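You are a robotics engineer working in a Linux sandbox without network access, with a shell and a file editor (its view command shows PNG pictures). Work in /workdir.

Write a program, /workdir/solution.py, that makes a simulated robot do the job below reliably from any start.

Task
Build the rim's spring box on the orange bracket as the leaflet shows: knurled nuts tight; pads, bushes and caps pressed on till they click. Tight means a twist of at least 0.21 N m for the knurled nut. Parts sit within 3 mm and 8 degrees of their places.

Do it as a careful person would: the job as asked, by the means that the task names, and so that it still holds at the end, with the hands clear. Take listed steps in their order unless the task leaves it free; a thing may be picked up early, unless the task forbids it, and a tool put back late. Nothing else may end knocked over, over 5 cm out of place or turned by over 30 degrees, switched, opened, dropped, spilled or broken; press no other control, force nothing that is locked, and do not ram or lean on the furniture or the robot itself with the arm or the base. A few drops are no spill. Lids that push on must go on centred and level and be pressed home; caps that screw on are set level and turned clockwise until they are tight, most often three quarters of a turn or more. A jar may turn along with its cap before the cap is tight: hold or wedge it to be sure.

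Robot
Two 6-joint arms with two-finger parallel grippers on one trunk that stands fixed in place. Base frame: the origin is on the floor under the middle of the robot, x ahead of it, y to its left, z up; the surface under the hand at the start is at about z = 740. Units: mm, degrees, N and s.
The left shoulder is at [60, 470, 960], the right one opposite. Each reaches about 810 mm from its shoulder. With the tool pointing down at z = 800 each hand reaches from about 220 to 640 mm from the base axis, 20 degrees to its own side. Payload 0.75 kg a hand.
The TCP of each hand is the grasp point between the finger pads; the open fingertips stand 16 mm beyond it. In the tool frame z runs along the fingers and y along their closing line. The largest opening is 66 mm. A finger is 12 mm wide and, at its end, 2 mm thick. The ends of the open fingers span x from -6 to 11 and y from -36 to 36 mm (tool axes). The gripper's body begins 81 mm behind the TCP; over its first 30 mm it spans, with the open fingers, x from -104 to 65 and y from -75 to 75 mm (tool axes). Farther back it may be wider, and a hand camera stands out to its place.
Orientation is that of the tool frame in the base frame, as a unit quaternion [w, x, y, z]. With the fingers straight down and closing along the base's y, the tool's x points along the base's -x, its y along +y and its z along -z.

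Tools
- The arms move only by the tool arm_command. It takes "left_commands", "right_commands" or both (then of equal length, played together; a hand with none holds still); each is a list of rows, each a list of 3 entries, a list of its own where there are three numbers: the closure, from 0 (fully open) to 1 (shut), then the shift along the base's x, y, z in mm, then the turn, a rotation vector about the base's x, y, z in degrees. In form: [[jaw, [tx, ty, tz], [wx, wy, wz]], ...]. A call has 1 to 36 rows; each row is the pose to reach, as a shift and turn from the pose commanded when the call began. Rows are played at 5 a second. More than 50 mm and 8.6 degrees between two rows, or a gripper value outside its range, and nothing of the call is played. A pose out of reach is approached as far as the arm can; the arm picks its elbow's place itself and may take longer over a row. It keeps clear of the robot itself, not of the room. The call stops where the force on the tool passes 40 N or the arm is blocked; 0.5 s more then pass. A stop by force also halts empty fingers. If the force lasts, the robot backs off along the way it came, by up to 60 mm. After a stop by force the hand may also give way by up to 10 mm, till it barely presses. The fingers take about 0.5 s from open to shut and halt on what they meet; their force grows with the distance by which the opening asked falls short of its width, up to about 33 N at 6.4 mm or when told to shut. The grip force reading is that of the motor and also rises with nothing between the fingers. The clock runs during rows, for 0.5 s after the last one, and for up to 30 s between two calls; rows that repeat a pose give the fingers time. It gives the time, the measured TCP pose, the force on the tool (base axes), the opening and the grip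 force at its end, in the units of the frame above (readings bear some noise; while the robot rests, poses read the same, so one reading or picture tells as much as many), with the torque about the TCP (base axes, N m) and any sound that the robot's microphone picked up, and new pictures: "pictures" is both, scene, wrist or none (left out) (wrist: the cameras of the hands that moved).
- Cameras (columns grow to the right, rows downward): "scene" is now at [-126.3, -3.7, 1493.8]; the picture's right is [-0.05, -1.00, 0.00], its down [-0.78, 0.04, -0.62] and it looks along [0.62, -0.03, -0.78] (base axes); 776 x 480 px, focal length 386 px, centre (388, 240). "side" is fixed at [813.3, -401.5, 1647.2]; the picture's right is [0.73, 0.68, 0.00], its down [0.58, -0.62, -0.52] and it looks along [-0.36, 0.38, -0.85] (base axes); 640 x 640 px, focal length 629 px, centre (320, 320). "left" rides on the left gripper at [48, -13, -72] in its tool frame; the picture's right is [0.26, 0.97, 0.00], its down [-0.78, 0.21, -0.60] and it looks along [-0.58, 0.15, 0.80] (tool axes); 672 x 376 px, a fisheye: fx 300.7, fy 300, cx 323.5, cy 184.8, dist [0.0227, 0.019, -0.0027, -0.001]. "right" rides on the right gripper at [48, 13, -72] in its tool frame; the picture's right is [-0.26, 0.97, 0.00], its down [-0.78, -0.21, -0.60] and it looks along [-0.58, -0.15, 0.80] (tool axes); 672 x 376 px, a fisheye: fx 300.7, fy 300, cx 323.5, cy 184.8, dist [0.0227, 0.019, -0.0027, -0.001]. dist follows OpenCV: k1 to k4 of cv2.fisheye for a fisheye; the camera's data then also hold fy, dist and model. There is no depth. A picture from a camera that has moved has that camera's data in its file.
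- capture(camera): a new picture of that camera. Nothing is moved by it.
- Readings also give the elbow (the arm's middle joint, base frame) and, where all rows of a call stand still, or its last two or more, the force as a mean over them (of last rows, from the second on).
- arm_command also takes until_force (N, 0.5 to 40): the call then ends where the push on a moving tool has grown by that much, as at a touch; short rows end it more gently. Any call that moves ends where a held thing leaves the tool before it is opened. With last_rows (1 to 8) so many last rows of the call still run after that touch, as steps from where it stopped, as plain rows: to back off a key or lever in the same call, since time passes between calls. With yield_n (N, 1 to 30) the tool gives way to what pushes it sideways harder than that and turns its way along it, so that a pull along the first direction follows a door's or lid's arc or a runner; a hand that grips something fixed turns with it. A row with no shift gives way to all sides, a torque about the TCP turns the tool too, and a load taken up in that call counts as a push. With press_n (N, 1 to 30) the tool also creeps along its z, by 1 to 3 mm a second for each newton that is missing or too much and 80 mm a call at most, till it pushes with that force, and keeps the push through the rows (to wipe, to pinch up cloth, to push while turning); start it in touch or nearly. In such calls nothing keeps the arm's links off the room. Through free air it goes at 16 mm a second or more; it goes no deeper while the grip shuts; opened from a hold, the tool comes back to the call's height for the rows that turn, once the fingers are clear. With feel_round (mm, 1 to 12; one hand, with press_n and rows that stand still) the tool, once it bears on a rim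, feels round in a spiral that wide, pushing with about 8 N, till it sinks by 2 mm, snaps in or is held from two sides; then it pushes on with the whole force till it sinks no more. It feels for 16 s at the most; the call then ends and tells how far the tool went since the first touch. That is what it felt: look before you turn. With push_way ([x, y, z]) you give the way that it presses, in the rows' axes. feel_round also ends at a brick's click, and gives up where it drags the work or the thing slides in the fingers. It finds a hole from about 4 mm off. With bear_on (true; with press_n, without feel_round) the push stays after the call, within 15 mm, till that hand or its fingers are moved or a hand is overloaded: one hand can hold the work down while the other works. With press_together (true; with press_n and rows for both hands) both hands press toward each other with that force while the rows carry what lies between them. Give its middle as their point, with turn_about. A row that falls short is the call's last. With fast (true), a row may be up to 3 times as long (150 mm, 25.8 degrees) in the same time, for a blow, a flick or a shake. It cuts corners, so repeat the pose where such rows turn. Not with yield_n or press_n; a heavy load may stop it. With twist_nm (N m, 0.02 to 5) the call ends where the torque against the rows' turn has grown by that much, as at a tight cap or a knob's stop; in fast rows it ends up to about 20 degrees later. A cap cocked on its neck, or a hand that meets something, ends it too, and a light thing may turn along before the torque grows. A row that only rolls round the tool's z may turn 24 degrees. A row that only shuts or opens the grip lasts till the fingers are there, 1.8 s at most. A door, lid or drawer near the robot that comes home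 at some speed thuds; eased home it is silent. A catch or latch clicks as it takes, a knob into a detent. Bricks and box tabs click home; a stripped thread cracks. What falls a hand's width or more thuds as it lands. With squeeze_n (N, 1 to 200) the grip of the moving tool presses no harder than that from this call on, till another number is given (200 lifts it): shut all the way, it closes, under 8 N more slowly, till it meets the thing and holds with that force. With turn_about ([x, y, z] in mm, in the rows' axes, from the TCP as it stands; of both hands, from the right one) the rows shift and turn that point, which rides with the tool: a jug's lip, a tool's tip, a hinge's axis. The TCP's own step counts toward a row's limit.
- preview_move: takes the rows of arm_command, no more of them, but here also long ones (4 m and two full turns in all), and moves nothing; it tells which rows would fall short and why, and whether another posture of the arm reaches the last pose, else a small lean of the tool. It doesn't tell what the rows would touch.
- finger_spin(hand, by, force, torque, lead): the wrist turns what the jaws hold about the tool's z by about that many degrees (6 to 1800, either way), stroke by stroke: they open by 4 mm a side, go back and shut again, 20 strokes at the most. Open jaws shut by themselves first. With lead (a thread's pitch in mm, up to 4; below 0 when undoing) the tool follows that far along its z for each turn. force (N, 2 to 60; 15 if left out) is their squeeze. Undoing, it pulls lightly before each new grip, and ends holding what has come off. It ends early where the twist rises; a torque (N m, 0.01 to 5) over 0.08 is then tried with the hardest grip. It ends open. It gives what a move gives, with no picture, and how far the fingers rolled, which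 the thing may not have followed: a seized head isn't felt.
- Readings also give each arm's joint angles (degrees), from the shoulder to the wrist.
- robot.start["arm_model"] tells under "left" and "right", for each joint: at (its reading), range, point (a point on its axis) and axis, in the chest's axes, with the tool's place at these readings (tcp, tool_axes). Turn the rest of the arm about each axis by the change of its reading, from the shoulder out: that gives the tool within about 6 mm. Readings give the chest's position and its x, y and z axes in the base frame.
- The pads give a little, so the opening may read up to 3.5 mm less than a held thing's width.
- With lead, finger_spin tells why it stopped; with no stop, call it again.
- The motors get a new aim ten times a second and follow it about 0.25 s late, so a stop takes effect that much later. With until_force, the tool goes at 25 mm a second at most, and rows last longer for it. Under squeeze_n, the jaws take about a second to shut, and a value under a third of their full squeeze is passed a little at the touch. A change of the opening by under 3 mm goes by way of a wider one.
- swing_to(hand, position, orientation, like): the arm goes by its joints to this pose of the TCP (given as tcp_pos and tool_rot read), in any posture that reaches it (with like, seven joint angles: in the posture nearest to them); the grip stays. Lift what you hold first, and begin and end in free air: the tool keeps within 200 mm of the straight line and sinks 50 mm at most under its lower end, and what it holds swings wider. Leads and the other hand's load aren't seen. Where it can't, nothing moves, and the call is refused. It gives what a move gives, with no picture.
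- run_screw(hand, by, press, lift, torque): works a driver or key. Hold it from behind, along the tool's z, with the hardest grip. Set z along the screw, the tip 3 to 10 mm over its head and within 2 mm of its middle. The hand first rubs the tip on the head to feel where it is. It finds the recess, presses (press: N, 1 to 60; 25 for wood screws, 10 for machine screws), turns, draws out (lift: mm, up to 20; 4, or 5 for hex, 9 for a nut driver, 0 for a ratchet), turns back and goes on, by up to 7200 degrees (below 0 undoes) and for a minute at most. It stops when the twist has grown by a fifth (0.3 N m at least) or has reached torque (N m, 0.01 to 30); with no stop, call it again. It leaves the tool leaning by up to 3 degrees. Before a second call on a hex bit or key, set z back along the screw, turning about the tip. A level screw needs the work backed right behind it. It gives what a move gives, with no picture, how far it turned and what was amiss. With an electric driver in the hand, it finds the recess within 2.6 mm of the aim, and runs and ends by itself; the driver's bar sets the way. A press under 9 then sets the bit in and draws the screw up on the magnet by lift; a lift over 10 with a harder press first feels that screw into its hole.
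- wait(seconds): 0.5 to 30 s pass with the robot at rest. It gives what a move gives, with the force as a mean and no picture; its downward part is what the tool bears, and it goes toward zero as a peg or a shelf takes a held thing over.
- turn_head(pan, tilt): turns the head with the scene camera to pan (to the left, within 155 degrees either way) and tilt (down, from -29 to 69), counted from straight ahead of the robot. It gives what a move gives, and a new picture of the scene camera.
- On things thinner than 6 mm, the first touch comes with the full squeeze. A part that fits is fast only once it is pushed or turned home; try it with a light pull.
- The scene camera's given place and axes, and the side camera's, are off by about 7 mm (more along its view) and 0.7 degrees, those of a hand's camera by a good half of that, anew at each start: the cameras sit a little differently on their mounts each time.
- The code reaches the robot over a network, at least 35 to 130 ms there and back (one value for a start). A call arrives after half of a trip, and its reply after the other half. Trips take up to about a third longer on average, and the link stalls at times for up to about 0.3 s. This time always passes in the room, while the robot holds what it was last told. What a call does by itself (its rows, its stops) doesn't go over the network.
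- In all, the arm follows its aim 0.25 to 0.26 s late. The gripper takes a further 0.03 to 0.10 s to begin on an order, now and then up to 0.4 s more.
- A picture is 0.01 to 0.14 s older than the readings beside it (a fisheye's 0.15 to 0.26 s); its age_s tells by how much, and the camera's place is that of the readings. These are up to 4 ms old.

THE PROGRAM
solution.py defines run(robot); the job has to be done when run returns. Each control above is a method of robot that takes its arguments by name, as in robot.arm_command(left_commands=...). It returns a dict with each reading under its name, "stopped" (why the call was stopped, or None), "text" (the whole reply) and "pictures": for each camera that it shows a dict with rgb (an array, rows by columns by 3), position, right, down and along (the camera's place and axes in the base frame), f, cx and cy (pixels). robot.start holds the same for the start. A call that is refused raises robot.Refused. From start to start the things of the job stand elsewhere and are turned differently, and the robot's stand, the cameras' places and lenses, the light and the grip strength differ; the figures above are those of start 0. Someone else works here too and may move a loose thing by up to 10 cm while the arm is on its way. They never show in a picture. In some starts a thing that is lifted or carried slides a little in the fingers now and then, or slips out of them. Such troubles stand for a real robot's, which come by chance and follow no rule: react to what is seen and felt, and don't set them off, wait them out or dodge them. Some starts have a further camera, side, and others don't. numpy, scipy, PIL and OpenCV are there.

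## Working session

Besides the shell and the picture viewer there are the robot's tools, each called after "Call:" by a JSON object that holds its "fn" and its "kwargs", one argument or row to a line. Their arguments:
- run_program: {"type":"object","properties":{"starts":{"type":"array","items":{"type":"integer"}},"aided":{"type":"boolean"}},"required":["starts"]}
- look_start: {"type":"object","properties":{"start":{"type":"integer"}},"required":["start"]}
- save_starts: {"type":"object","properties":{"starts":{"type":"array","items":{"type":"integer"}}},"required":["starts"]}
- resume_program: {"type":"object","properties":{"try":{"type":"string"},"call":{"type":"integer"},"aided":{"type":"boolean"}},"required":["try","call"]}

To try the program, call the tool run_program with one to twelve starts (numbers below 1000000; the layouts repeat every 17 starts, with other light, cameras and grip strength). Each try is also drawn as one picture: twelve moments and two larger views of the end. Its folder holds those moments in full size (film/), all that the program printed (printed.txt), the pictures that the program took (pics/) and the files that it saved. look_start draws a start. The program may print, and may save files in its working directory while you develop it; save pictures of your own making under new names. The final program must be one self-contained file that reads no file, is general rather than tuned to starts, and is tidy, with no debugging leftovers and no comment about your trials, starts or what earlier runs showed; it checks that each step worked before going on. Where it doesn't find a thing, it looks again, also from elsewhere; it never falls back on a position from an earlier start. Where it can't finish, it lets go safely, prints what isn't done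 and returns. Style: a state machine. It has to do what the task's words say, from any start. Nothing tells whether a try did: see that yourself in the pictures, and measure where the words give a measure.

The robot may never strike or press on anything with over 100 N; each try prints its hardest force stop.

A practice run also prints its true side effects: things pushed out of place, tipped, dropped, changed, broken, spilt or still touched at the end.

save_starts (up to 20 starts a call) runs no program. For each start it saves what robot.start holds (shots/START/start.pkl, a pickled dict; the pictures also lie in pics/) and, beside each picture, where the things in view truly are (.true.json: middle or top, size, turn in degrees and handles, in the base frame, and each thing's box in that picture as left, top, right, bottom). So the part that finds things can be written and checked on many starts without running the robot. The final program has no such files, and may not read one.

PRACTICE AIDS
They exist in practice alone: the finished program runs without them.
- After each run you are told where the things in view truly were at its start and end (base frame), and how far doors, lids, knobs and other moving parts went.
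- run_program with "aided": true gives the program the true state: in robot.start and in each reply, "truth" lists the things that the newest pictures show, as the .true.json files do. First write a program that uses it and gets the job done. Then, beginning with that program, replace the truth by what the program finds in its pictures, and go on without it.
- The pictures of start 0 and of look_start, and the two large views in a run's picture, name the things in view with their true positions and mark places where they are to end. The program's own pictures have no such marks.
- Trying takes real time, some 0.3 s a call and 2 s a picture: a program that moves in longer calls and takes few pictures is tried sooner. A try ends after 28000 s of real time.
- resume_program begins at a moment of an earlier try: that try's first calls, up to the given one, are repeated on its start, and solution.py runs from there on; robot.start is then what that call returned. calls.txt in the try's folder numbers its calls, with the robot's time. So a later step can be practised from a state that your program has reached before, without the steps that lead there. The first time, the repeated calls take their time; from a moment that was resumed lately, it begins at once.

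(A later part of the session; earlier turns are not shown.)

```bash
cd /workdir; grep -c "==== BRING" runs/044*/log.txt | sed 's/runs.044_start//; s/.log.txt//' | tr '\n' ' '; for s in 2 4 7 10; do ./L 044_start$s . | grep -E "==== BRING|survey bracket|^[0-9]* drag" | cut -c1-45 | tr '\n' '|'; echo; done; ./L 044_start2 "==== FETCH nut" " play|  part |[0-9] part| off |survey [lr]|==== NEXT|CKPT" | head -150 | cut -c1-140
```

```text
0:3 1:16 10:3 11:2 2:2 3:8 4:3 5:2 6:3 7:4 8:6 9:3 6 survey bracket [535.5 -15.9] 11.0 0.9 0.96|6 ==== BRING bush|6 drag right [0. 0. 0.]|53 survey bracket [297. 50.] -0.2 0.9 0.92|121 survey bracket [296.2 49.5] 0.2 0.86 0.93|179 survey bracket [296.6 48.5] 0.0 0.86 0.87|179 ==== BRING rocker|179 drag left [0. 0. 0.]|198 survey bracket [315. -8.] 1.6 0.87 0.88|374 survey bracket [313. -1.5] -1.4 0.82 0.91|430 survey bracket [313.3 -1.5] -1.4 0.78 0.8|786 survey bracket [307.2 -6.9] -1.5 0.75 0.8|810 survey bracket [307.5 -6.2] -1.5 0.74 0.8|834 survey bracket [309.3 -3.9] -2.1 0.74 0.8|853 survey bracket [309.2 -4.] -2.0 0.74 0.85|
6 survey bracket [605.2 17.2] 4.3 0.87 0.98|6 ==== BRING bush|6 drag left [0. -18. 0.]|42 survey bracket [468.4 28.3] 4.9 0.88 0.97|42 ==== BRING bush|42 drag left [0. 0. 0.]|82 survey bracket [300.5 44.8] 2.5 0.9 0.91|177 survey bracket [299.7 46.4] 3.0 0.86 0.89|177 ==== BRING rocker|177 drag left [0. 0. 0.]|196 survey bracket [319.9 -7.7] 1.4 0.87 0.87|380 survey bracket [313.6 -0.3] -1.6 0.84 0.8|408 survey bracket [313.6 -0.2] -1.6 0.82 0.8|440 survey bracket [313.5 -0.1] -1.5 0.79 0.8|521 survey bracket [311. -4.5] -2.4 0.76 0.81|541 survey bracket [311. -4.5] -2.3 0.76 0.81|599 survey bracket [311. -4.6] -2.4 0.76 0.8|635 survey bracket [311. -4.6] -2.4 0.76 0.81|692 survey bracket [311. -4.6] -2.4 0.76 0.81|
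6 survey bracket [580.1 36.2] -7.5 0.9 0.83|6 ==== BRING bush|6 drag left [0. -6. 0.]|58 survey bracket [305.7 32.8] 0.1 0.92 0.84|58 ==== BRING bush|58 drag left [0. 0. 0.]|77 survey bracket [302.7 35.2] 0.5 0.93 0.86|184 survey bracket [301.9 36.6] 0.9 0.86 0.81|184 ==== BRING rocker|184 drag left [0. 0. 0.]|203 survey bracket [318.3 -6.5] 1.5 0.85 0.85|388 survey bracket [313.1 4.] -3.0 0.81 0.86|388 ==== BRING cup|388 drag left [0. 0. 0.]|409 survey bracket [317.2 -7.2] 0.5 0.84 0.83|557 survey bracket [317. -10.6] -0.1 0.76 0.8|675 survey bracket [316.9 -10.9] -0.2 0.75 0.|695 survey bracket [316.4 -10.5] -0.7 0.75 0.|714 survey bracket [315.7 -10.6] -0.9 0.75 0.|730 survey bracket [315.7 -10.6] -0.8 0.75 0.|744 survey bracket [315.7 -10.6] -0.9 0.75 0.|758 survey bracket [315.7 -10.6] -0.9 0.75 0.|772 survey bracket [315.7 -10.6] -0.9 0.75 0.|786 survey bracket [315.7 -10.6] -0.9 0.75 0.|800 survey bracket [315.7 -10.6] -0.9 0.75 0.|
6 survey bracket [602.6 22.9] 0.6 0.91 0.97|6 ==== BRING bush|6 drag left [0. -15. 0.]|61 survey bracket [324.8 17.7] -9.7 0.88 0.81|61 ==== BRING bush|61 drag left [0. 0. 0.]|81 survey bracket [297.1 38.2] -1.7 0.89 0.74|187 survey bracket [295.7 39.] -1.9 0.85 0.75|187 ==== BRING rocker|187 drag left [0. 0. 0.]|207 survey bracket [316.4 -14.1] 0.3 0.86 0.8|
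612 ==== FETCH nut
612 hold nut tool [2.6 -4.5 60.] 4.0
614 sight right tray [-1.2 0.1 -0.3 0.1 0.1 -0.1] share 0.94 341 v296_right_tray
616 sight right tray [0.8 0.3 0.2 0. -0.1 0.] share 0.92 319 v298_right_tray
617 settle [1. 0.7 -0.3] 1.2 -0.3 tilt 0.4
618 settle [-1.1 -0.5 -0.4] 1.2 -0.4 tilt 0.4
619 gap 26.8 32.4
620 sight right tray [-0.4 0.1 -0.2 0. 0.1 -0.] share 0.9 228 v300_right_tray
620 in hand nut [0.4 0.1 0.2 -0. 0.1 -0.] 0.78
621 ==== FIT nut
621 place [2.9 -4.6 65.9] 2.0
623 sight bracket [0.6 0.2 -1.8 -0.1 -0. -0.2] share 0.87 272 v302_bracket
623 in hand nut [0.6 0. -0.9 0. -0.5 -0.] 0.6
623 settle [3.8 -0.4 15.5] 3.6 15.5 tilt 0.8
624 settle [0.9 1.3 -0.4] 1.6 -0.1 tilt 0.4
625 sight bracket [-0.5 -0. -0.4 0. 0. 0.1] share 0.85 259 v306_bracket
625 in hand nut [-0.1 0. -0. 0. -0. -0.] 0.57
625 line up 1.9 10.3 [0.2 -0.3 -0.2]
625 settle [1.5 1.6 3.] 1.7 3.4 tilt 0.4
626 settle [0.5 -1.2 0.8] 1.4 0.7 tilt 0.3
627 settle [-0.4 -0.5 1.5] 0.9 1.4 tilt 0.4
628 settle [-0.2 0.7 2.6] 0.5 2.7 tilt 0.4
629 sight bracket [0.2 0. 0. 0.1 0.1 0.] share 0.83 261 v309_bracket
629 in hand nut [0. 0. -0. 0. -0. -0.] 0.55
629 line up 0.8 9.7 [-0. -0.4 0.1]
630 dip [-0.2 0.3 19.1] [-2.3, -4.3, -0.2]
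630 ==== FIX nut
631 feed 9.0 [-0.3 0.3 8.9] [-0.1 0.5 0.] [3.4, 7.1, -0.8]
633 ==== SECURE nut
636 roll -151 q [61.4 27.1 79.6 0.4 73.5 -88.7] [-0.14, 0.07, -0.02] [-0.2, 0.3, -0.2] 43.8
637 roll 160 q [61.9 26.8 81.2 -1. 71.1 71.7] [-0.16, 0.11, -0.04] [4.0, 7.5, -0.6] 43.8
638 roll 20 q [61.9 26.8 81.1 -1.1 71.6 91.9] [0.14, -0.04, 0.02] [0.3, -2.3, -2.4] 43.8
638 true up [-1.5 -1.9] [-0.65, -0.7] [-2.2 -1.8 0.4 -0.6 0.2 -0.9]
639 roll -1 q [62. 26.8 81.1 -1.2 71.6 91.8] [-0.09, 0.03, -0.04] [1.1, 2.6, -1.6] 43.8
640 roll -160 q [62. 26.8 81.1 -1. 71.5 -68.5] [-0.06, -0.06, 0.01] [1.8, 2.4, -1.6] 43.8
641 roll -20 q [62. 26.7 81.1 -1.1 71.6 -88.3] [0.12, -0.11, 0.01] [-0.2, 0.6, -2.8] 43.8
641 true up [0.1 -0.] [0.01, -0.02] [-2.2 -1.8 0.4 -0.6 0.2 -0.9]
642 roll 151 q [62. 26.6 81.1 -1.1 71.3 61.8] [-0.18, 0.03, 0.02] [2.4, 5.6, -0.2] 43.8
644 sight bracket [0.3 0.1 0.7 -0.1 -0.3 -0.2] share 0.75 335 v312_bracket
645 roll -150 q [61.5 53.1 42.1 -1.6 87.5 -148.8] [0.19, -0.04, -0.03] [-4.8, -11.0, -1.2] 43.8
645 settle [1.6 -3.1 21.7] 3.5 21.7 tilt 1.5
646 settle [-0.1 0.2 0.4] 0.2 0.4 tilt 0.2
647 nut gap 26.8 [21.9 28.7 88.4]
651 roll 160 q [61.5 52.8 46.5 -1. 81.7 11.3] [0.21, -0.09, 0.01] [-1.6, -3.3, -2.2] 26.8
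652 roll 140 q [61.4 52.7 46.9 -1. 82. 150.7] [-0.14, -0.09, 0.07] [1.8, 1.2, 2.6] 26.8
655 sight bracket [-0.6 0.4 0.3 0.7 0.2 -0.] share 0.62 337 v313_bracket
656 roll -160 q [61.4 52.9 46. -0.8 82.4 -8.8] [0.1, -0.04, -0.04] [0.9, 1.2, -0.7] 43.6
657 roll -140 q [61.5 53. 45.9 -1.1 82.3 -148.8] [-0.18, 0.02, -0.01] [4.3, 7.8, -0.3] 43.6
657 settle [1.9 1.1 2.4] 2.2 2.4 tilt 0.5
658 settle [-0.3 0.4 2.8] 0.5 2.8 tilt 0.8
659 settle [1.1 -0.4 -1.] 1.1 -1.0 tilt 0.7
660 nut gap 26.9 [22.6 28. 84.7]
662 roll 160 q [61.5 52.8 47.5 -1.1 80.6 10.7] [-0.2, -0.03, 0.01] [3.8, 5.9, 6.9] 26.8
663 roll 140 q [61.5 52.8 47.6 -1.2 80.7 150.6] [-0.15, 0.15, 0.03] [4.1, 5.6, 5.5] 26.6
666 sight bracket [0.1 -0.2 0.1 -0.1 0.1 -0.1] share 0.62 331 v314_bracket
667 roll -160 q [61.5 52.8 47.6 -0.9 80.6 -9.] [0.15, -0.09, -0.04] [-3.4, -6.2, -2.0] 43.4
668 roll -140 q [61.5 52.8 47.5 -1.1 80.5 -148.6] [-0.13, 0.12, -0.05] [3.8, 5.6, -0.2] 43.4
668 settle [1.4 1.7 -3.7] 2.2 -3.7 tilt 0.3
669 settle [-1.2 1.2 1.4] 1.7 1.4 tilt 0.6
670 settle [0.1 0.3 4.4] 0.3 4.4 tilt 0.4
671 settle [0.1 2.5 0.5] 2.5 0.5 tilt 0.5
672 settle [-0. 0.5 3.2] 0.5 3.2 tilt 0.5
673 settle [-0.3 1. -0.4] 1.1 -0.4 tilt 0.2
674 nut gap 26.4 [22.7 28.6 87.2]
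675 roll 160 q [61.4 52.5 47.7 -0.8 80.6 10.9] [0.1, -0.29, 0.03] [-4.4, -8.4, 1.5] 26.1
676 roll 140 q [61.4 52.3 48.1 -0.7 80.2 150.7] [-0.22, 0.05, 0.02] [3.3, 6.8, 8.9] 26.0
678 sight bracket [0. 0.3 -0. 0.1 -0. 0.1] share 0.65 350 v315_bracket
679 roll -160 q [61.4 52.6 48.9 -0.5 79.6 -8.6] [0.12, -0.06, -0.05] [-1.1, -1.2, 0.3] 44.1
680 roll -140 q [61.4 52.7 48. -0.7 80.5 -148.5] [0.17, -0.12, 0.0] [-5.7, -9.6, 0.0] 44.1
680 settle [0.4 -0.7 -5.8] 0.8 -5.8 tilt 0.4
681 settle [0.7 0.8 -0.6] 1.1 -0.6 tilt 0.4
682 nut gap 26.0 [22.8 28.6 87.1]
683 roll 160 q [61.5 52.2 48.3 -0.9 80.1 11.] [-0.21, -0.16, 0.03] [2.1, 4.7, 6.5] 26.0
684 roll 139 q [61.6 52.5 47.7 -1.2 80.5 150.8] [0.18, -0.26, 0.09] [-5.5, -9.7, 1.0] 26.0
686 sight bracket [-0.2 0.5 -0.1 -0.3 0.1 0.] share 0.63 337 v316_bracket
687 roll -160 q [61.5 52.6 48. -0.8 80.3 -8.9] [-0.15, 0.12, -0.01] [2.1, 4.5, 0.7] 44.1
688 roll -140 q [61.5 52.8 47.9 -1. 80.4 -148.7] [-0.02, 0.05, -0.01] [1.2, 2.5, 1.1] 44.1
688 settle [0.8 -1.3 -5.5] 1.6 -5.5 tilt 0.2
689 settle [-0.9 0.5 0.7] 1.1 0.7 tilt 0.5
690 nut gap 26.1 [22.3 27.9 88.5]
691 roll 160 q [61.3 52.8 46.9 -0.5 81.2 11.] [-0.01, -0.32, 0.09] [-1.0, -3.1, 2.5] 26.0
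692 roll 140 q [61.3 52.9 46.9 -0.5 81.4 150.7] [-0.14, -0.03, 0.05] [2.9, 5.3, 9.6] 26.0
694 sight bracket [-0.2 0.4 -0.1 -0.4 0.1 0.2] share 0.69 362 v317_bracket
695 roll -160 q [61.3 52.9 47.6 -0.3 80.8 -8.7] [-0.15, 0.11, 0.01] [1.9, 4.7, 0.4] 44.1
696 roll -140 q [61.4 52.9 47.6 -0.4 80.8 -148.5] [-0.12, 0.12, 0.0] [2.7, 3.9, 1.0] 44.1
696 settle [-0.2 -2.2 -5.2] 2.2 -5.2 tilt 0.5
697 settle [3.7 -0.8 -0.9] 3.8 -0.9 tilt 0.2
698 settle [-1. -1.4 -1.9] 1.7 -1.9 tilt 1.1
699 settle [-1.1 -1.5 -3.8] 1.9 -3.8 tilt 1.1
700 settle [0. -1.9 -3.3] 1.9 -3.3 tilt 0.5
701 settle [-0.5 3.3 1.3] 3.4 1.3 tilt 0.5
702 settle [0.3 -0.2 1.4] 0.3 1.4 tilt 0.8
703 nut gap 26.0 [22.5 27.1 90.1]
704 roll 160 q [61.5 54.1 44. -0.9 84. 11.4] [0.06, 0.2, 0.03] [6.9, 9.9, 1.1] 26.0
705 roll 139 q [61.5 53.7 44.9 -0.9 83.5 150.8] [0.06, 0.12, 0.03] [2.0, 2.7, 0.5] 26.0
707 sight bracket [-0.4 -0.2 0.3 -0.2 0.1 0.] share 0.66 339 v318_bracket
708 roll -160 q [61.7 53.6 44.8 -1. 83.8 -8.8] [0.02, 0.04, -0.02] [1.9, 2.0, -0.6] 44.4
709 roll -140 q [61.7 53.8 44.2 -1.1 84.3 -148.6] [-0.07, 0.05, -0.03] [0.7, 0.2, -0.4] 44.4
709 settle [-0.3 -1.4 3.8] 1.5 3.8 tilt 0.6
710 settle [-1.3 -0.7 1.3] 1.5 1.3 tilt 0.3
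711 settle [0.6 0.4 3.7] 0.7 3.7 tilt 0.7
712 settle [0.5 0.7 -0.8] 0.8 -0.8 tilt 0.3
713 nut gap 26.3 [22.8 27.3 85.]
714 roll 160 q [61.5 53.7 45.8 -0.7 82.1 10.9] [-0.27, 0.08, 0.04] [5.2, 10.5, 6.9] 26.3
715 roll 139 q [61.5 53.9 45.5 -0.8 82.5 150.4] [0.18, -0.02, 0.06] [-4.9, -8.0, -0.1] 26.3
717 sight bracket [-0.2 0.5 -0.3 0.2 -0. 0.1] share 0.65 343 v319_bracket
718 roll -160 q [61.6 54.2 45. -0.7 82.7 -8.8] [-0.14, 0.08, 0.02] [2.1, 3.0, 1.2] 44.1
719 roll -140 q [61.5 54.2 45. -0.8 83.1 -149.] [0.13, -0.11, 0.02] [-5.5, -10.6, 0.0] 44.1
719 settle [0.5 -1.9 -4.2] 1.9 -4.2 tilt 0.7
720 settle [2.2 -0.8 0.8] 2.3 0.8 tilt 0.4
721 settle [-0.7 0.3 0.9] 0.7 0.9 tilt 0.6
722 nut gap 26.0 [21.7 27.1 89.2]
723 roll 160 q [61.4 53.8 44.8 -0.2 83. 10.7] [-0.05, 0.2, 0.06] [8.4, 12.7, 1.8] 26.0
724 roll 140 q [61.4 53.6 45.3 -0.4 83.1 150.6] [0.21, -0.03, 0.02] [0.0, -1.2, -0.3] 26.0
726 sight bracket [-0.2 0.1 0.2 0.3 -0.1 0.1] share 0.6 320 v320_bracket
727 roll -160 q [61.6 53.5 45.2 -0.2 83.1 -9.1] [0.11, -0.1, -0.02] [-1.5, -3.0, -1.9] 43.9
728 roll -140 q [61.6 53.6 44.7 -0.2 83.3 -148.8] [-0.08, 0.01, 0.02] [1.3, 4.6, 0.4] 43.9
728 settle [-0.3 1.4 3.2] 1.5 3.2 tilt 0.6
729 settle [1.1 1.2 1.3] 1.6 1.3 tilt 0.3
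730 settle [-0.9 1.4 5.4] 1.7 5.4 tilt 0.5
731 settle [1.1 1.4 -0.6] 1.8 -0.6 tilt 0.6
732 settle [-0.3 1.1 -1.2] 1.1 -1.2 tilt 0.3
733 nut gap 26.1 [22.6 27.7 86.7]
734 SAID stopped in row 9 (right hand): the torque grew by the amount asked; the commanded pose is now the measured one
734 roll 160 q [61.6 53. 46.7 -0.7 81.4 -77.4] [-0.16, 0.01, -0.17] [0.7, 2.0, 0.5] 26.1
737 roll 70 q [62. 49.4 40.3 -2. 89.4 -11.2] [0.13, -0.1, -0.01] [-6.1, -11.4, -2.7] 44.0
738 sight bracket [0.6 -1.6 -0.5 -0.2 -0.3 -0.1] share 0.77 325 v321_bracket
738 settle [1.3 -0.8 68.] 1.5 68.0 tilt 2.5
739 settle [20.1 -10.3 20.1] 22.6 20.1 tilt 1.3
739 TROUBLE the right hand has come down on something
739 ==== RECOVER nut
744 ==== SEARCH nut
746 sight bracket [-1. -0.5 0.4 -0. 0.1 0.2] share 0.79 410 v323_bracket
746 INSPECT nut [-0. -0.5 -1. 0.2 -0.1 -0.] 1.0 1.0 TRUE [329.0,32.0,829.0]
746 ==== SECURE nut
749 roll -152 q [60.2 25.5 83.5 1.7 69.5 -91.3] [-0.18, 0.05, 0.0] [4.2, 7.5, -0.2] 43.8
750 roll 160 q [60.6 26. 80.9 0.6 73.4 69.] [-0.15, 0.02, 0.0] [-0.7, -3.3, 0.1] 43.8
751 roll 20 q [60.6 26. 80.8 1. 73.4 88.8] [0.06, -0.08, 0.0] [-3.6, -5.2, -1.0] 43.8
751 true up [-0.7 3.9] [1.37, -0.32] [-0.5 -0.8 1.8 0.7 -2.2 0.8]
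752 roll 0 q [60.4 26.1 80.8 1. 73.4 88.8] [0.09, -0.11, 0.01] [-3.3, -6.6, -1.1] 43.8
753 roll -160 q [60.4 26.2 80.6 1. 73.6 -71.3] [-0.03, 0.09, 0.03] [-1.5, -2.0, -0.4] 43.8
754 roll -20 q [60.4 26.1 80.7 0.9 73.4 -90.9] [0.05, -0.09, -0.02] [-1.5, -3.1, -0.2] 43.8
754 true up [-0.1 0.] [-0.0, 0.04] [-0.4 -0.8 1.8 0.6 -2.1 0.9]
755 roll 152 q [60.4 26.2 80.6 0.8 73.4 60.2] [-0.1, 0.09, -0.01] [1.5, 1.9, 0.8] 43.8
757 sight bracket [0.6 0.2 -0.5 0. -0.2 -0.2] share 0.81 371 v325_bracket
758 roll -152 q [61.5 53.8 40.7 -0.7 88.5 -151.] [0.06, -0.1, -0.02] [-3.4, -7.3, -0.3] 43.8
758 settle [1.1 -1.4 22.5] 1.8 22.5 tilt 1.8
759 settle [0.6 0.2 0.9] 0.7 0.9 tilt 0.4
760 nut gap 26.8 [22.5 28.4 89.]
764 SAID stopped in row 3 (right hand): the torque grew by the amount asked; the commanded pose is now the measured one
```

```bash
cd /workdir; ls; wc -l src/*.py
```

```text
L
S
build.py
dev
final.py
lay.py
m.png
m1.png
m2.png
mont.py
pics
runs
shots
solution.py
src
src_043
start0
   245 src/a_geometry.py
   213 src/b_vision.py
   197 src/c_kit.py
   372 src/d_arm.py
   221 src/e_world.py
   172 src/f_plans.py
   426 src/g_job.py
   306 src/h_steps.py
   244 src/i_machine.py
  2396 total
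```

```bash
cd /workdir; cat src/head.txt src/a_geometry.py src/c_kit.py
```

```text
"""Builds the rim's spring box on the orange bracket, in the leaflet's order.

The head finds the bracket, the rocker, the trays and the rack. The bracket is slid to where both
hands reach it. Each part is then found, taken, lined up and fitted under the eye of the hand's
camera, by fitting the kit's shapes to the edges in the picture, and is checked before the next one.
A part that is moved or slips is searched for and taken again. Assembly is the state machine.
"""
import re
from enum import Enum
from functools import lru_cache

import cv2
import numpy as np
from scipy.linalg import block_diag
from scipy.spatial import ConvexHull
from scipy.spatial.transform import Rotation
import sys; sys.path.insert(0, '/workdir/dev')  #dev
from hooks import log, keep, LINK, TRUTH, ckpt, restore, said, truth  #dev

# ----------------------------------------------------------------------------
# Frames (4 x 4 matrices, mm and degrees)
# ----------------------------------------------------------------------------

UP = np.array([0.0, 0.0, 1.0])


def rot(x=0.0, y=0.0, z=0.0):
    """Rotation matrix of a rotation vector."""
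    return Rotation.from_rotvec([x, y, z], degrees=True).as_matrix()


def rotvec(R):
    return Rotation.from_matrix(R).as_rotvec(degrees=True)


def frame(p=(0, 0, 0), R=None):
    T = np.eye(4)
    T[:3, 3] = p
    if R is not None:
        T[:3, :3] = R
    return T


def inv(T):
    return frame(-T[:3, :3].T @ T[:3, 3], T[:3, :3].T)


def carry(T, points):
    """Points given in frame T, expressed in its parent."""
    return np.asarray(points, float) @ T[:3, :3].T + T[:3, 3]


def shifted(T, d):
    """T moved along its parent's axes."""
    return frame(T[:3, 3] + d, T[:3, :3])


def twist(v):
    """Frame of a shift v[:3] and a turn v[3:]."""
    return frame(v[:3], rot(*v[3:]))


def untwist(T):
    return np.r_[T[:3, 3], rotvec(T[:3, :3])]


def offset_of(goal, T):
    """The shift and turn, in the parent's axes, that take T to goal."""
    return np.r_[goal[:3, 3] - T[:3, 3], rotvec(goal[:3, :3] @ T[:3, :3].T)]


def between(a, b, share):
    step = offset_of(b, a) * share
    return frame(a[:3, 3] + step[:3], rot(*step[3:]) @ a[:3, :3])


def heading(T):
    return np.degrees(np.arctan2(T[1, 0], T[0, 0]))


def wrap(angle):
    return (angle + 180.0) % 360.0 - 180.0


def unit(v):
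    v = np.asarray(v, float)
    return v / np.maximum(np.linalg.norm(v, axis=-1, keepdims=True), 1e-9)


def length(v):
    return float(np.linalg.norm(v))


# ----------------------------------------------------------------------------
# Solids. outline() gives rows of: point, tangent, outward direction, is-silhouette
# ----------------------------------------------------------------------------

def outline_rows(points, tangent, outward, silhouette):
    n = len(points)
    return np.c_[points, np.broadcast_to(tangent, (n, 3)), np.broadcast_to(outward, (n, 3)),
                 np.broadcast_to(silhouette, n)]


def spaced(size, step):
    """Fractions that divide a length evenly, its ends left out."""
    n = max(1, int(size / step))
    return (np.arange(n) + 0.5) / n


class Hull:
    """Convex solid round some points."""

    def __init__(self, paint, points):
        self.paint = paint
        self.pose = np.eye(4)
        self.corners = points = np.asarray(points, float)
        hull = ConvexHull(points)
        self.planes = np.unique(hull.equations.round(6), axis=0)
        self.edges = []
        for i, others in enumerate(hull.neighbors):
            for j in others[others > i]:
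                n1, n2 = hull.equations[i, :3], hull.equations[j, :3]
                if n1 @ n2 < 0.999:
                    a, b = points[np.intersect1d(hull.simplices[i], hull.simplices[j])]
                    self.edges.append((a, b, n1, n2))

    def entry(self, eye, rays):
        slope = rays @ self.planes[:, :3].T
        slope[np.abs(slope) < 1e-9] = 1e-9
        t = -(self.planes[:, :3] @ eye + self.planes[:, 3]) / slope
        near = np.where(slope < 0, t, -np.inf).max(1)
        far = np.where(slope > 0, t, np.inf).min(1)
        return np.where((near < far) & (near > 0), near, np.inf)

    def distance(self, points):
        return (points @ self.planes[:, :3].T + self.planes[:, 3]).max(-1)

    def outline(self, eye, step):
        rows = [np.zeros((0, 10))]
        for a, b, n1, n2 in self.edges:
            front1, front2 = n1 @ (eye - a) > 0, n2 @ (eye - a) > 0
            if front1 or front2:
                points = a + np.outer(spaced(length(b - a), step), b - a)
                rows.append(outline_rows(points, unit(b - a), unit(n1 + n2), front1 != front2))
        return np.vstack(rows)


class Round:
    """Cylinder along the z of its pose, from z0 to z1; one can look into its top within mouth."""

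    def __init__(self, paint, radius, z0, z1, pose=None, mouth=0.0, bevel=0.0):
        self.paint, self.radius, self.z0, self.z1 = paint, radius, z0, z1
        self.mouth, self.bevel = mouth, bevel
        self.pose = np.eye(4) if pose is None else pose
        self.corners = np.vstack([self.rim(radius) * radius + z * UP for z in (z0, z1)])

    def entry(self, eye, rays):
        a = np.maximum((rays[:, :2] ** 2).sum(1), 1e-12)
        b = rays[:, :2] @ eye[:2]
        square = b * b - a * (eye[:2] @ eye[:2] - self.radius ** 2)
        root = np.sqrt(np.maximum(square, 0))
        slope = np.where(np.abs(rays[:, 2]) < 1e-9, 1e-9, rays[:, 2])
        t0, t1 = (self.z0 - eye[2]) / slope, (self.z1 - eye[2]) / slope
        near = np.maximum((-b - root) / a, np.minimum(t0, t1))
        far = np.minimum((-b + root) / a, np.maximum(t0, t1))
        beside_mouth = np.linalg.norm(eye[:2] + near[:, None] * rays[:, :2], axis=1) >= self.mouth
        return np.where((square > 0) & (near < far) & (near > 0) & beside_mouth, near, np.inf)

    def distance(self, points):
        return np.maximum(np.linalg.norm(points[..., :2], axis=-1) - self.radius,
                          np.maximum(self.z0 - points[..., 2], points[..., 2] - self.z1))

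    def rim(self, step):
        angle = 2 * np.pi * spaced(max(2 * np.pi * self.radius, 16 * step), step)
        return np.c_[np.cos(angle), np.sin(angle), 0 * angle]

    def outline(self, eye, step):
        radial = self.rim(step)
        side_seen = radial @ eye > self.radius
        rows = []
        for z, way in ((self.z0, -1), (self.z1, 1)):
            face_seen = way * (eye[2] - z) > 0
            corner = unit(radial + way * UP)
            grazing = unit(abs(eye[2] - z) * radial + np.outer(np.abs(radial @ eye - self.radius), way * UP))
            normal = np.where((side_seen != face_seen)[:, None], grazing, corner)
            points = radial * self.radius + z * UP + self.bevel * (normal - np.sqrt(2) * corner)
            ring = outline_rows(points, np.cross(UP, radial), corner, side_seen != face_seen)
            rows.append(ring[side_seen | face_seen])
        distance = length(eye[:2])
        if distance > self.radius:
            heights = self.z0 + (self.z1 - self.z0) * spaced(self.z1 - self.z0, step)
            for way in (-1, 1):
                angle = np.arctan2(eye[1], eye[0]) + way * np.arccos(self.radius / distance)
                out = np.array([np.cos(angle), np.sin(angle), 0])
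                rows.append(outline_rows(out * self.radius + np.outer(heights, UP), UP, out, True))
        return np.vstack(rows)


class Hole(Round):
    """Mouth of a hole in a face that looks along the z of its pose."""

    def __init__(self, paint, radius, z, pose=None):
        super().__init__(paint, radius, z, z, pose)

    def entry(self, eye, rays):
        return np.full(len(rays), np.inf)

    def distance(self, points):
        return np.full(points.shape[:-1], np.inf)

    def outline(self, eye, step):
        radial = self.rim(step)
        rows = outline_rows(radial * self.radius + self.z0 * UP, np.cross(UP, radial), -radial,
                            radial @ eye > self.radius)
        return rows if eye[2] > self.z0 else rows[:0]


def box(paint, xs, ys, zs):
    return Hull(paint, [(x, y, z) for x in xs for y in ys for z in zs])


def placed(solids, T):
    """Copies of solids, moved by T."""
    copies = []
    for solid in solids:
        twin = object.__new__(type(solid))
        twin.__dict__.update(solid.__dict__, pose=T @ solid.pose)
        copies.append(twin)
    return copies


def first_hit(solids, eye, rays):
    """Distance to the first solid along each ray, and that solid's index."""
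    depth = []
    for solid in solids:
        back = inv(solid.pose)
        depth.append(solid.entry(carry(back, eye), rays @ back[:3, :3].T))
    return np.min(depth, 0), np.argmin(depth, 0)


def corners_of(solids):
    return np.vstack([carry(solid.pose, solid.corners) for solid in solids])


def bounds_of(solid):
    corners = carry(solid.pose, solid.corners)
    return corners.min(0), corners.max(0)


def clearance(solids, points):
    """Least distance from the solids to each set of points (the last but one axis)."""
    return np.min([s.distance(carry(inv(s.pose), points)).min(-1) for s in solids], 0)
from b_vision import *  #dev

# ----------------------------------------------------------------------------
# The robot's shape
# ----------------------------------------------------------------------------

TABLE_Z = 740.0
SHOULDERS = {'left': np.array([60.0, 470.0, 960.0]), 'right': np.array([60.0, -470.0, 960.0])}
ARM_LENGTH = 606.0
HAND_LENGTH = 199.7
FULL_OPENING = 66.0
TIP = np.array([4.3, 0.0, 16.0])
TIP_ON_AXIS = np.array([0.0, 0.0, 16.0])
TIP_CORNER = np.array([-0.7, 0.0, 16.0])
ROOM = [box('table', (170, 1200), (-900, 900), (TABLE_Z - 50, TABLE_Z)),
        box('table', (-200, 192), (-700, 700), (TABLE_Z, TABLE_Z + 84))]


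def finger_corners(gap):
    """Corners of each finger's wedge and of its root, in the tool's frame."""
    wedge = ([(x, out, 16) for x in (-0.7, 9.3) for out in (0, 1.7)]
             + [(x, out, -32) for x in (-18, 18.8) for out in (0, 18)])
    root = [(x, out, z) for x in (-20, 20) for out, z in ((0, -32), (26, -32), (38, -44), (38, -70), (0, -70))]
    return [np.array([(x, side * (gap / 2 + 0.1 + 0.1 * (16 - z) + out), z) for x, out, z in piece])
            for piece in (wedge, root) for side in (1, -1)]


def fingers(gap):
    """The two wedges, then the two roots."""
    return [Hull('finger', corners) for corners in finger_corners(gap)]


@lru_cache
def gripper_points(side, gap):
    """Points all over the gripper, to check what it would touch."""
    def lattice(*spans):
        axes = [np.linspace(a, b, 2 + int((b - a) / 9)) for a, b in spans]
        return np.stack(np.meshgrid(*axes), -1).reshape(-1, 3)

    lens = -14 if side == 'left' else 14
    points = [lattice((-30, 30), (-75, 75), (-81, -81)), lattice((-104, -30), (-23, 23), (-81, -81)),
              lattice((38, 66), (lens - 13, lens + 13), (-80, -67))]
    for corners in finger_corners(gap):
        first, second = np.triu_indices(len(corners), 1)
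        points += [corners] + [corners[first] * t + corners[second] * (1 - t) for t in (0.25, 0.5, 0.75)]
    return np.vstack(points)


def pointing(roll, lean=0.0):
    """Tool axes: fingers down, leaning the way that the camera looks, then turned about the vertical."""
    return rot(z=roll) @ rot(y=180 - lean)


def tool_at(place, R, point=TIP):
    """The tool's pose that has one of its points, by default the middle of the fingertips, at a place."""
    return frame(np.asarray(place, float) - R @ point, R)


def stretch(side, T):
    """Distance from the shoulder to the wrist."""
    return length(T[:3, 3] - HAND_LENGTH * T[:3, 2] - SHOULDERS[side])


def outward(side, point):
    """Heading from the shoulder to a point."""
    away = np.asarray(point)[:2] - SHOULDERS[side][:2]
    return np.degrees(np.arctan2(away[1], away[0]))


# ----------------------------------------------------------------------------
# The kit's shapes. Each thing's frame has x away from the robot, y to the left and z up,
# with its origin under its middle; the rocker shares the bracket's x and y.
# ----------------------------------------------------------------------------

STUD_TOP = 108.0
STUDS = [(22.0, 28.0), (22.0, -28.0)]
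PEGS = [(58.0, 30.0), (58.0, -30.0)]
CORNER_HOLES = [(45.0, 74.0), (45.0, -74.0)]
HINGE = np.array([-50.0, 0.0, 31.6])
ROCKER_SEAT = 20.0
FIN = np.array([-14.7, 0.0, 12.0])
TO_LEFT, TO_RIGHT = rot(x=-90), rot(x=90)


def bracket_solids():
    solids = [box('orange', (-78, 78), (-92, 92), (0, 4)), box('orange', (-53.2, -47.2), (-50, 50), (4, 20))]
    for side, way in ((1, TO_LEFT), (-1, TO_RIGHT)):
        solids += [box('orange', (-70, -30.2), (50 * side, 54 * side), (4, 47.2)),
                   Hole('orange', 5.7, 54, frame(HINGE, way)), Hole('orange', 5.7, -50, frame(HINGE, way))]
    solids += [Hole('orange', 7.1, 4, frame((x, y, 0))) for x, y in CORNER_HOLES]
    solids += [Round('steel', 4.8, 6, STUD_TOP - 0.8, frame((x, y, 0))) for x, y in STUDS]
    return solids + [Round('steel', 3.4, 4, 11.6, frame((x, y, 0))) for x, y in PEGS]


def rocker_solids():
    axis = HINGE - ROCKER_SEAT * UP
    return ([box('orange', (-59.5, 70), (-48, 48), (0, 4)), box('orange', (-16.7, -12.7), (-30, 30), (4, 28)),
             Round('orange', 9, -48, 48, frame(axis, TO_LEFT))]
            + [Hole('orange', 6, 48, frame(axis, way)) for way in (TO_LEFT, TO_RIGHT)]
            + [Hole('orange', 5.8, 4, frame((x, y, 0))) for x, y in STUDS])


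SITE_SHAPES = {
    'bracket': bracket_solids(),
    'rocker': [],
    'table': [],
    'right tray': [box('wood', (-76.7, 76.7), (-104, 104), (0, 12)), box('wood', (-5, 4), (2, 99), (12, 20))],
    'left tray': [box('wood', (-51.7, 51.7), (-104, 104), (0, 12))],
    'rack': [box('wood', (-20, 20), (-86, 146), (0, 12)), box('wood', (-12, 12), (113, 127), (12, 24.5))]
            + [box('wood', (-13, 13), (y - 4, y + 4), (12, 27)) for y in (-29.5, 40.3)],
}


class Kind:
    """A sort of part: its shape, its places on a tray, and the ways to hold it.

    Round parts lie along their own z. A hold is the tool's pose in the part's frame, and comes
    with a cost; width is what the fingers close on. A twin looks the same from both ends, and
    face is what shows of a part that sits on a stud.
    """

    def __init__(self, solids, width, holds, tray, slots, twin=False, face=None):
        self.solids, self.width, self.holds = solids, width, holds
        self.tray, self.slots, self.twin, self.face = tray, slots, twin, face or solids
        self.paint = solids[0].paint
        self.is_round = isinstance(solids[0], Round)
        self.turns = np.array([frame(R=rot(z=turn)) for turn in range(0, 360 if self.is_round else 1, 6)])
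        corners = corners_of(solids)
        self.radius, self.height = np.linalg.norm(corners[:, :2], axis=1).max(), corners[:, 2].max()

    def rests(self, step):
        """The ways that it can come to rest over the origin of a level face: standing, then lying."""
        long, flat = self.height > 6 * self.radius, self.height < self.radius / 2
        standing = [frame(), frame(self.height * UP, rot(x=180))][:0 if long else 1 if self.twin else 2]
        lying = frame((0, 0, self.radius - 2 * long), rot(y=90 + 1.8 * long)) @ frame(-self.height / 2 * UP)
        turns = range(90, 270 if self.twin else 450, step)
        return standing + [frame(R=rot(z=turn)) @ lying for turn in turns if not flat]

    def tumbling_holds(self):
        """Holds round its middle from every side, 15 degrees apart."""
        return [tool_at(self.height / 2 * UP, pointing(0, lean), TIP - 3.5 * UP) for lean in range(0, 360, 15)]


def from_above(height):
    """Holds of a standing part, with the fingertips so high over its lower end."""
    return [(tool_at((0, 0, height), pointing(0, lean)), 0.1 * lean) for lean in range(0, 41, 5)]


def upright(x, ys, z=12.0):
    return [frame((x, y, z)) for y in ys]


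def chamfered(paint, radius, height, chamfer):
    """A cylinder whose top edge is cut off."""
    return [Round(paint, radius, 0, height - chamfer), Round(paint, radius - chamfer, height - 0.1, height)]


def bore(paint, radius):
    """The mouth of a hole in a part's lower end."""
    return Hole(paint, radius, 0, frame(R=rot(x=180)))


FIN_HOLDS = [(tool_at(FIN, rot(y=-cant) @ pointing(-90), TIP_ON_AXIS), 1.8 * cant)
             for cant in range(0, 31, 2)]
PIN_SHANK_HOLDS = [(tool_at((5, 0, 60), rot(y=90 - lean)), 0.1 * lean) for lean in (0, 10, 20)]
CAP_END_HOLDS = [(tool_at((0, -1, 8.5), rot(x=90 + askew)), 0.6 * abs(askew))
                 for askew in (0, 6, -6, 12, -12, 18, -18, 24, -24)]
CAP_SIDE_HOLDS = [(tool_at((-4, 0, 11), rot(y=-90 - 28)), 0)]

KINDS = {
    'bush': Kind([Round('white', 6.8, 0, 4), Round('white', 12, 4, 14, bevel=1.0),
                  Hole('white', 4.8, 14), bore('white', 4.8)],
                 24, from_above(8), 'left tray', upright(-26, (-75, -25))),
    'pad': Kind(chamfered('black', 11, 16, 3) + [bore('black', 3.8)],
                22, from_above(8), 'left tray', upright(-26, (25, 75))),
    'rocker': Kind(rocker_solids(), 4, FIN_HOLDS, 'rocker', [frame()]),
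    'pin': Kind([Round('steel', 9, 0, 10.5, bevel=0.8), Round('steel', 5, 10.5, 135.5, bevel=1.2)],
                10, PIN_SHANK_HOLDS, 'rack', [frame((0, -68, 30), TO_LEFT)]),
    'pin cap': Kind(chamfered('blue', 9, 17, 2) + [bore('blue', 5.4)],
                    18, CAP_SIDE_HOLDS, 'rack', [frame((0, 111.5, 30), TO_LEFT)]),
    'cup': Kind([Round('black', 16, 0, 9.7, mouth=14), Hole('black', 14.2, 9.7),
                 Hole('black', 6, 2.5), bore('black', 6)],
                32, from_above(3), 'left tray', upright(26, (-25, 25))),
    'spring': Kind([Round('black', 12.4, 0, 41.5)],
                   25, from_above(20), 'right tray', upright(53.3, (75, 25)), twin=True),
    'keeper': Kind([Round('brass', 8, 0, 5), Round('brass', 13.5, 5, 13, bevel=2.0),
                    Hole('brass', 5.3, 13), bore('brass', 5.3)],
                   28, from_above(5), 'right tray', upright(53.3, (-25, -75)),
                   face=[Round('olive', 13.8, 11, 13, bevel=1.0), Hole('olive', 5.3, 13)]),
    'washer': Kind([Round('steel', 11.8, 0, 2), Hole('steel', 5.3, 2)],
                   24, from_above(-2) + from_above(0.5)[:4], 'right tray', upright(-0.5, (75, 25), 20.0), twin=True),
    'nut': Kind([Round('steel', 13.8, 0, 12, bevel=0.6), Hole('steel', 5.2, 12), bore('steel', 5.2)],
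                28, from_above(4), 'right tray', upright(-0.5, (-25, -75)), twin=True,
                face=[Round('steel', 13.6, 10.5, 12), Hole('steel', 5.2, 12)]),
    'thread cap': Kind(chamfered('red', 8, 15, 2) + [bore('red', 5.0)],
                       16, from_above(5), 'right tray', upright(-52.3, (25, -25))),
}
```

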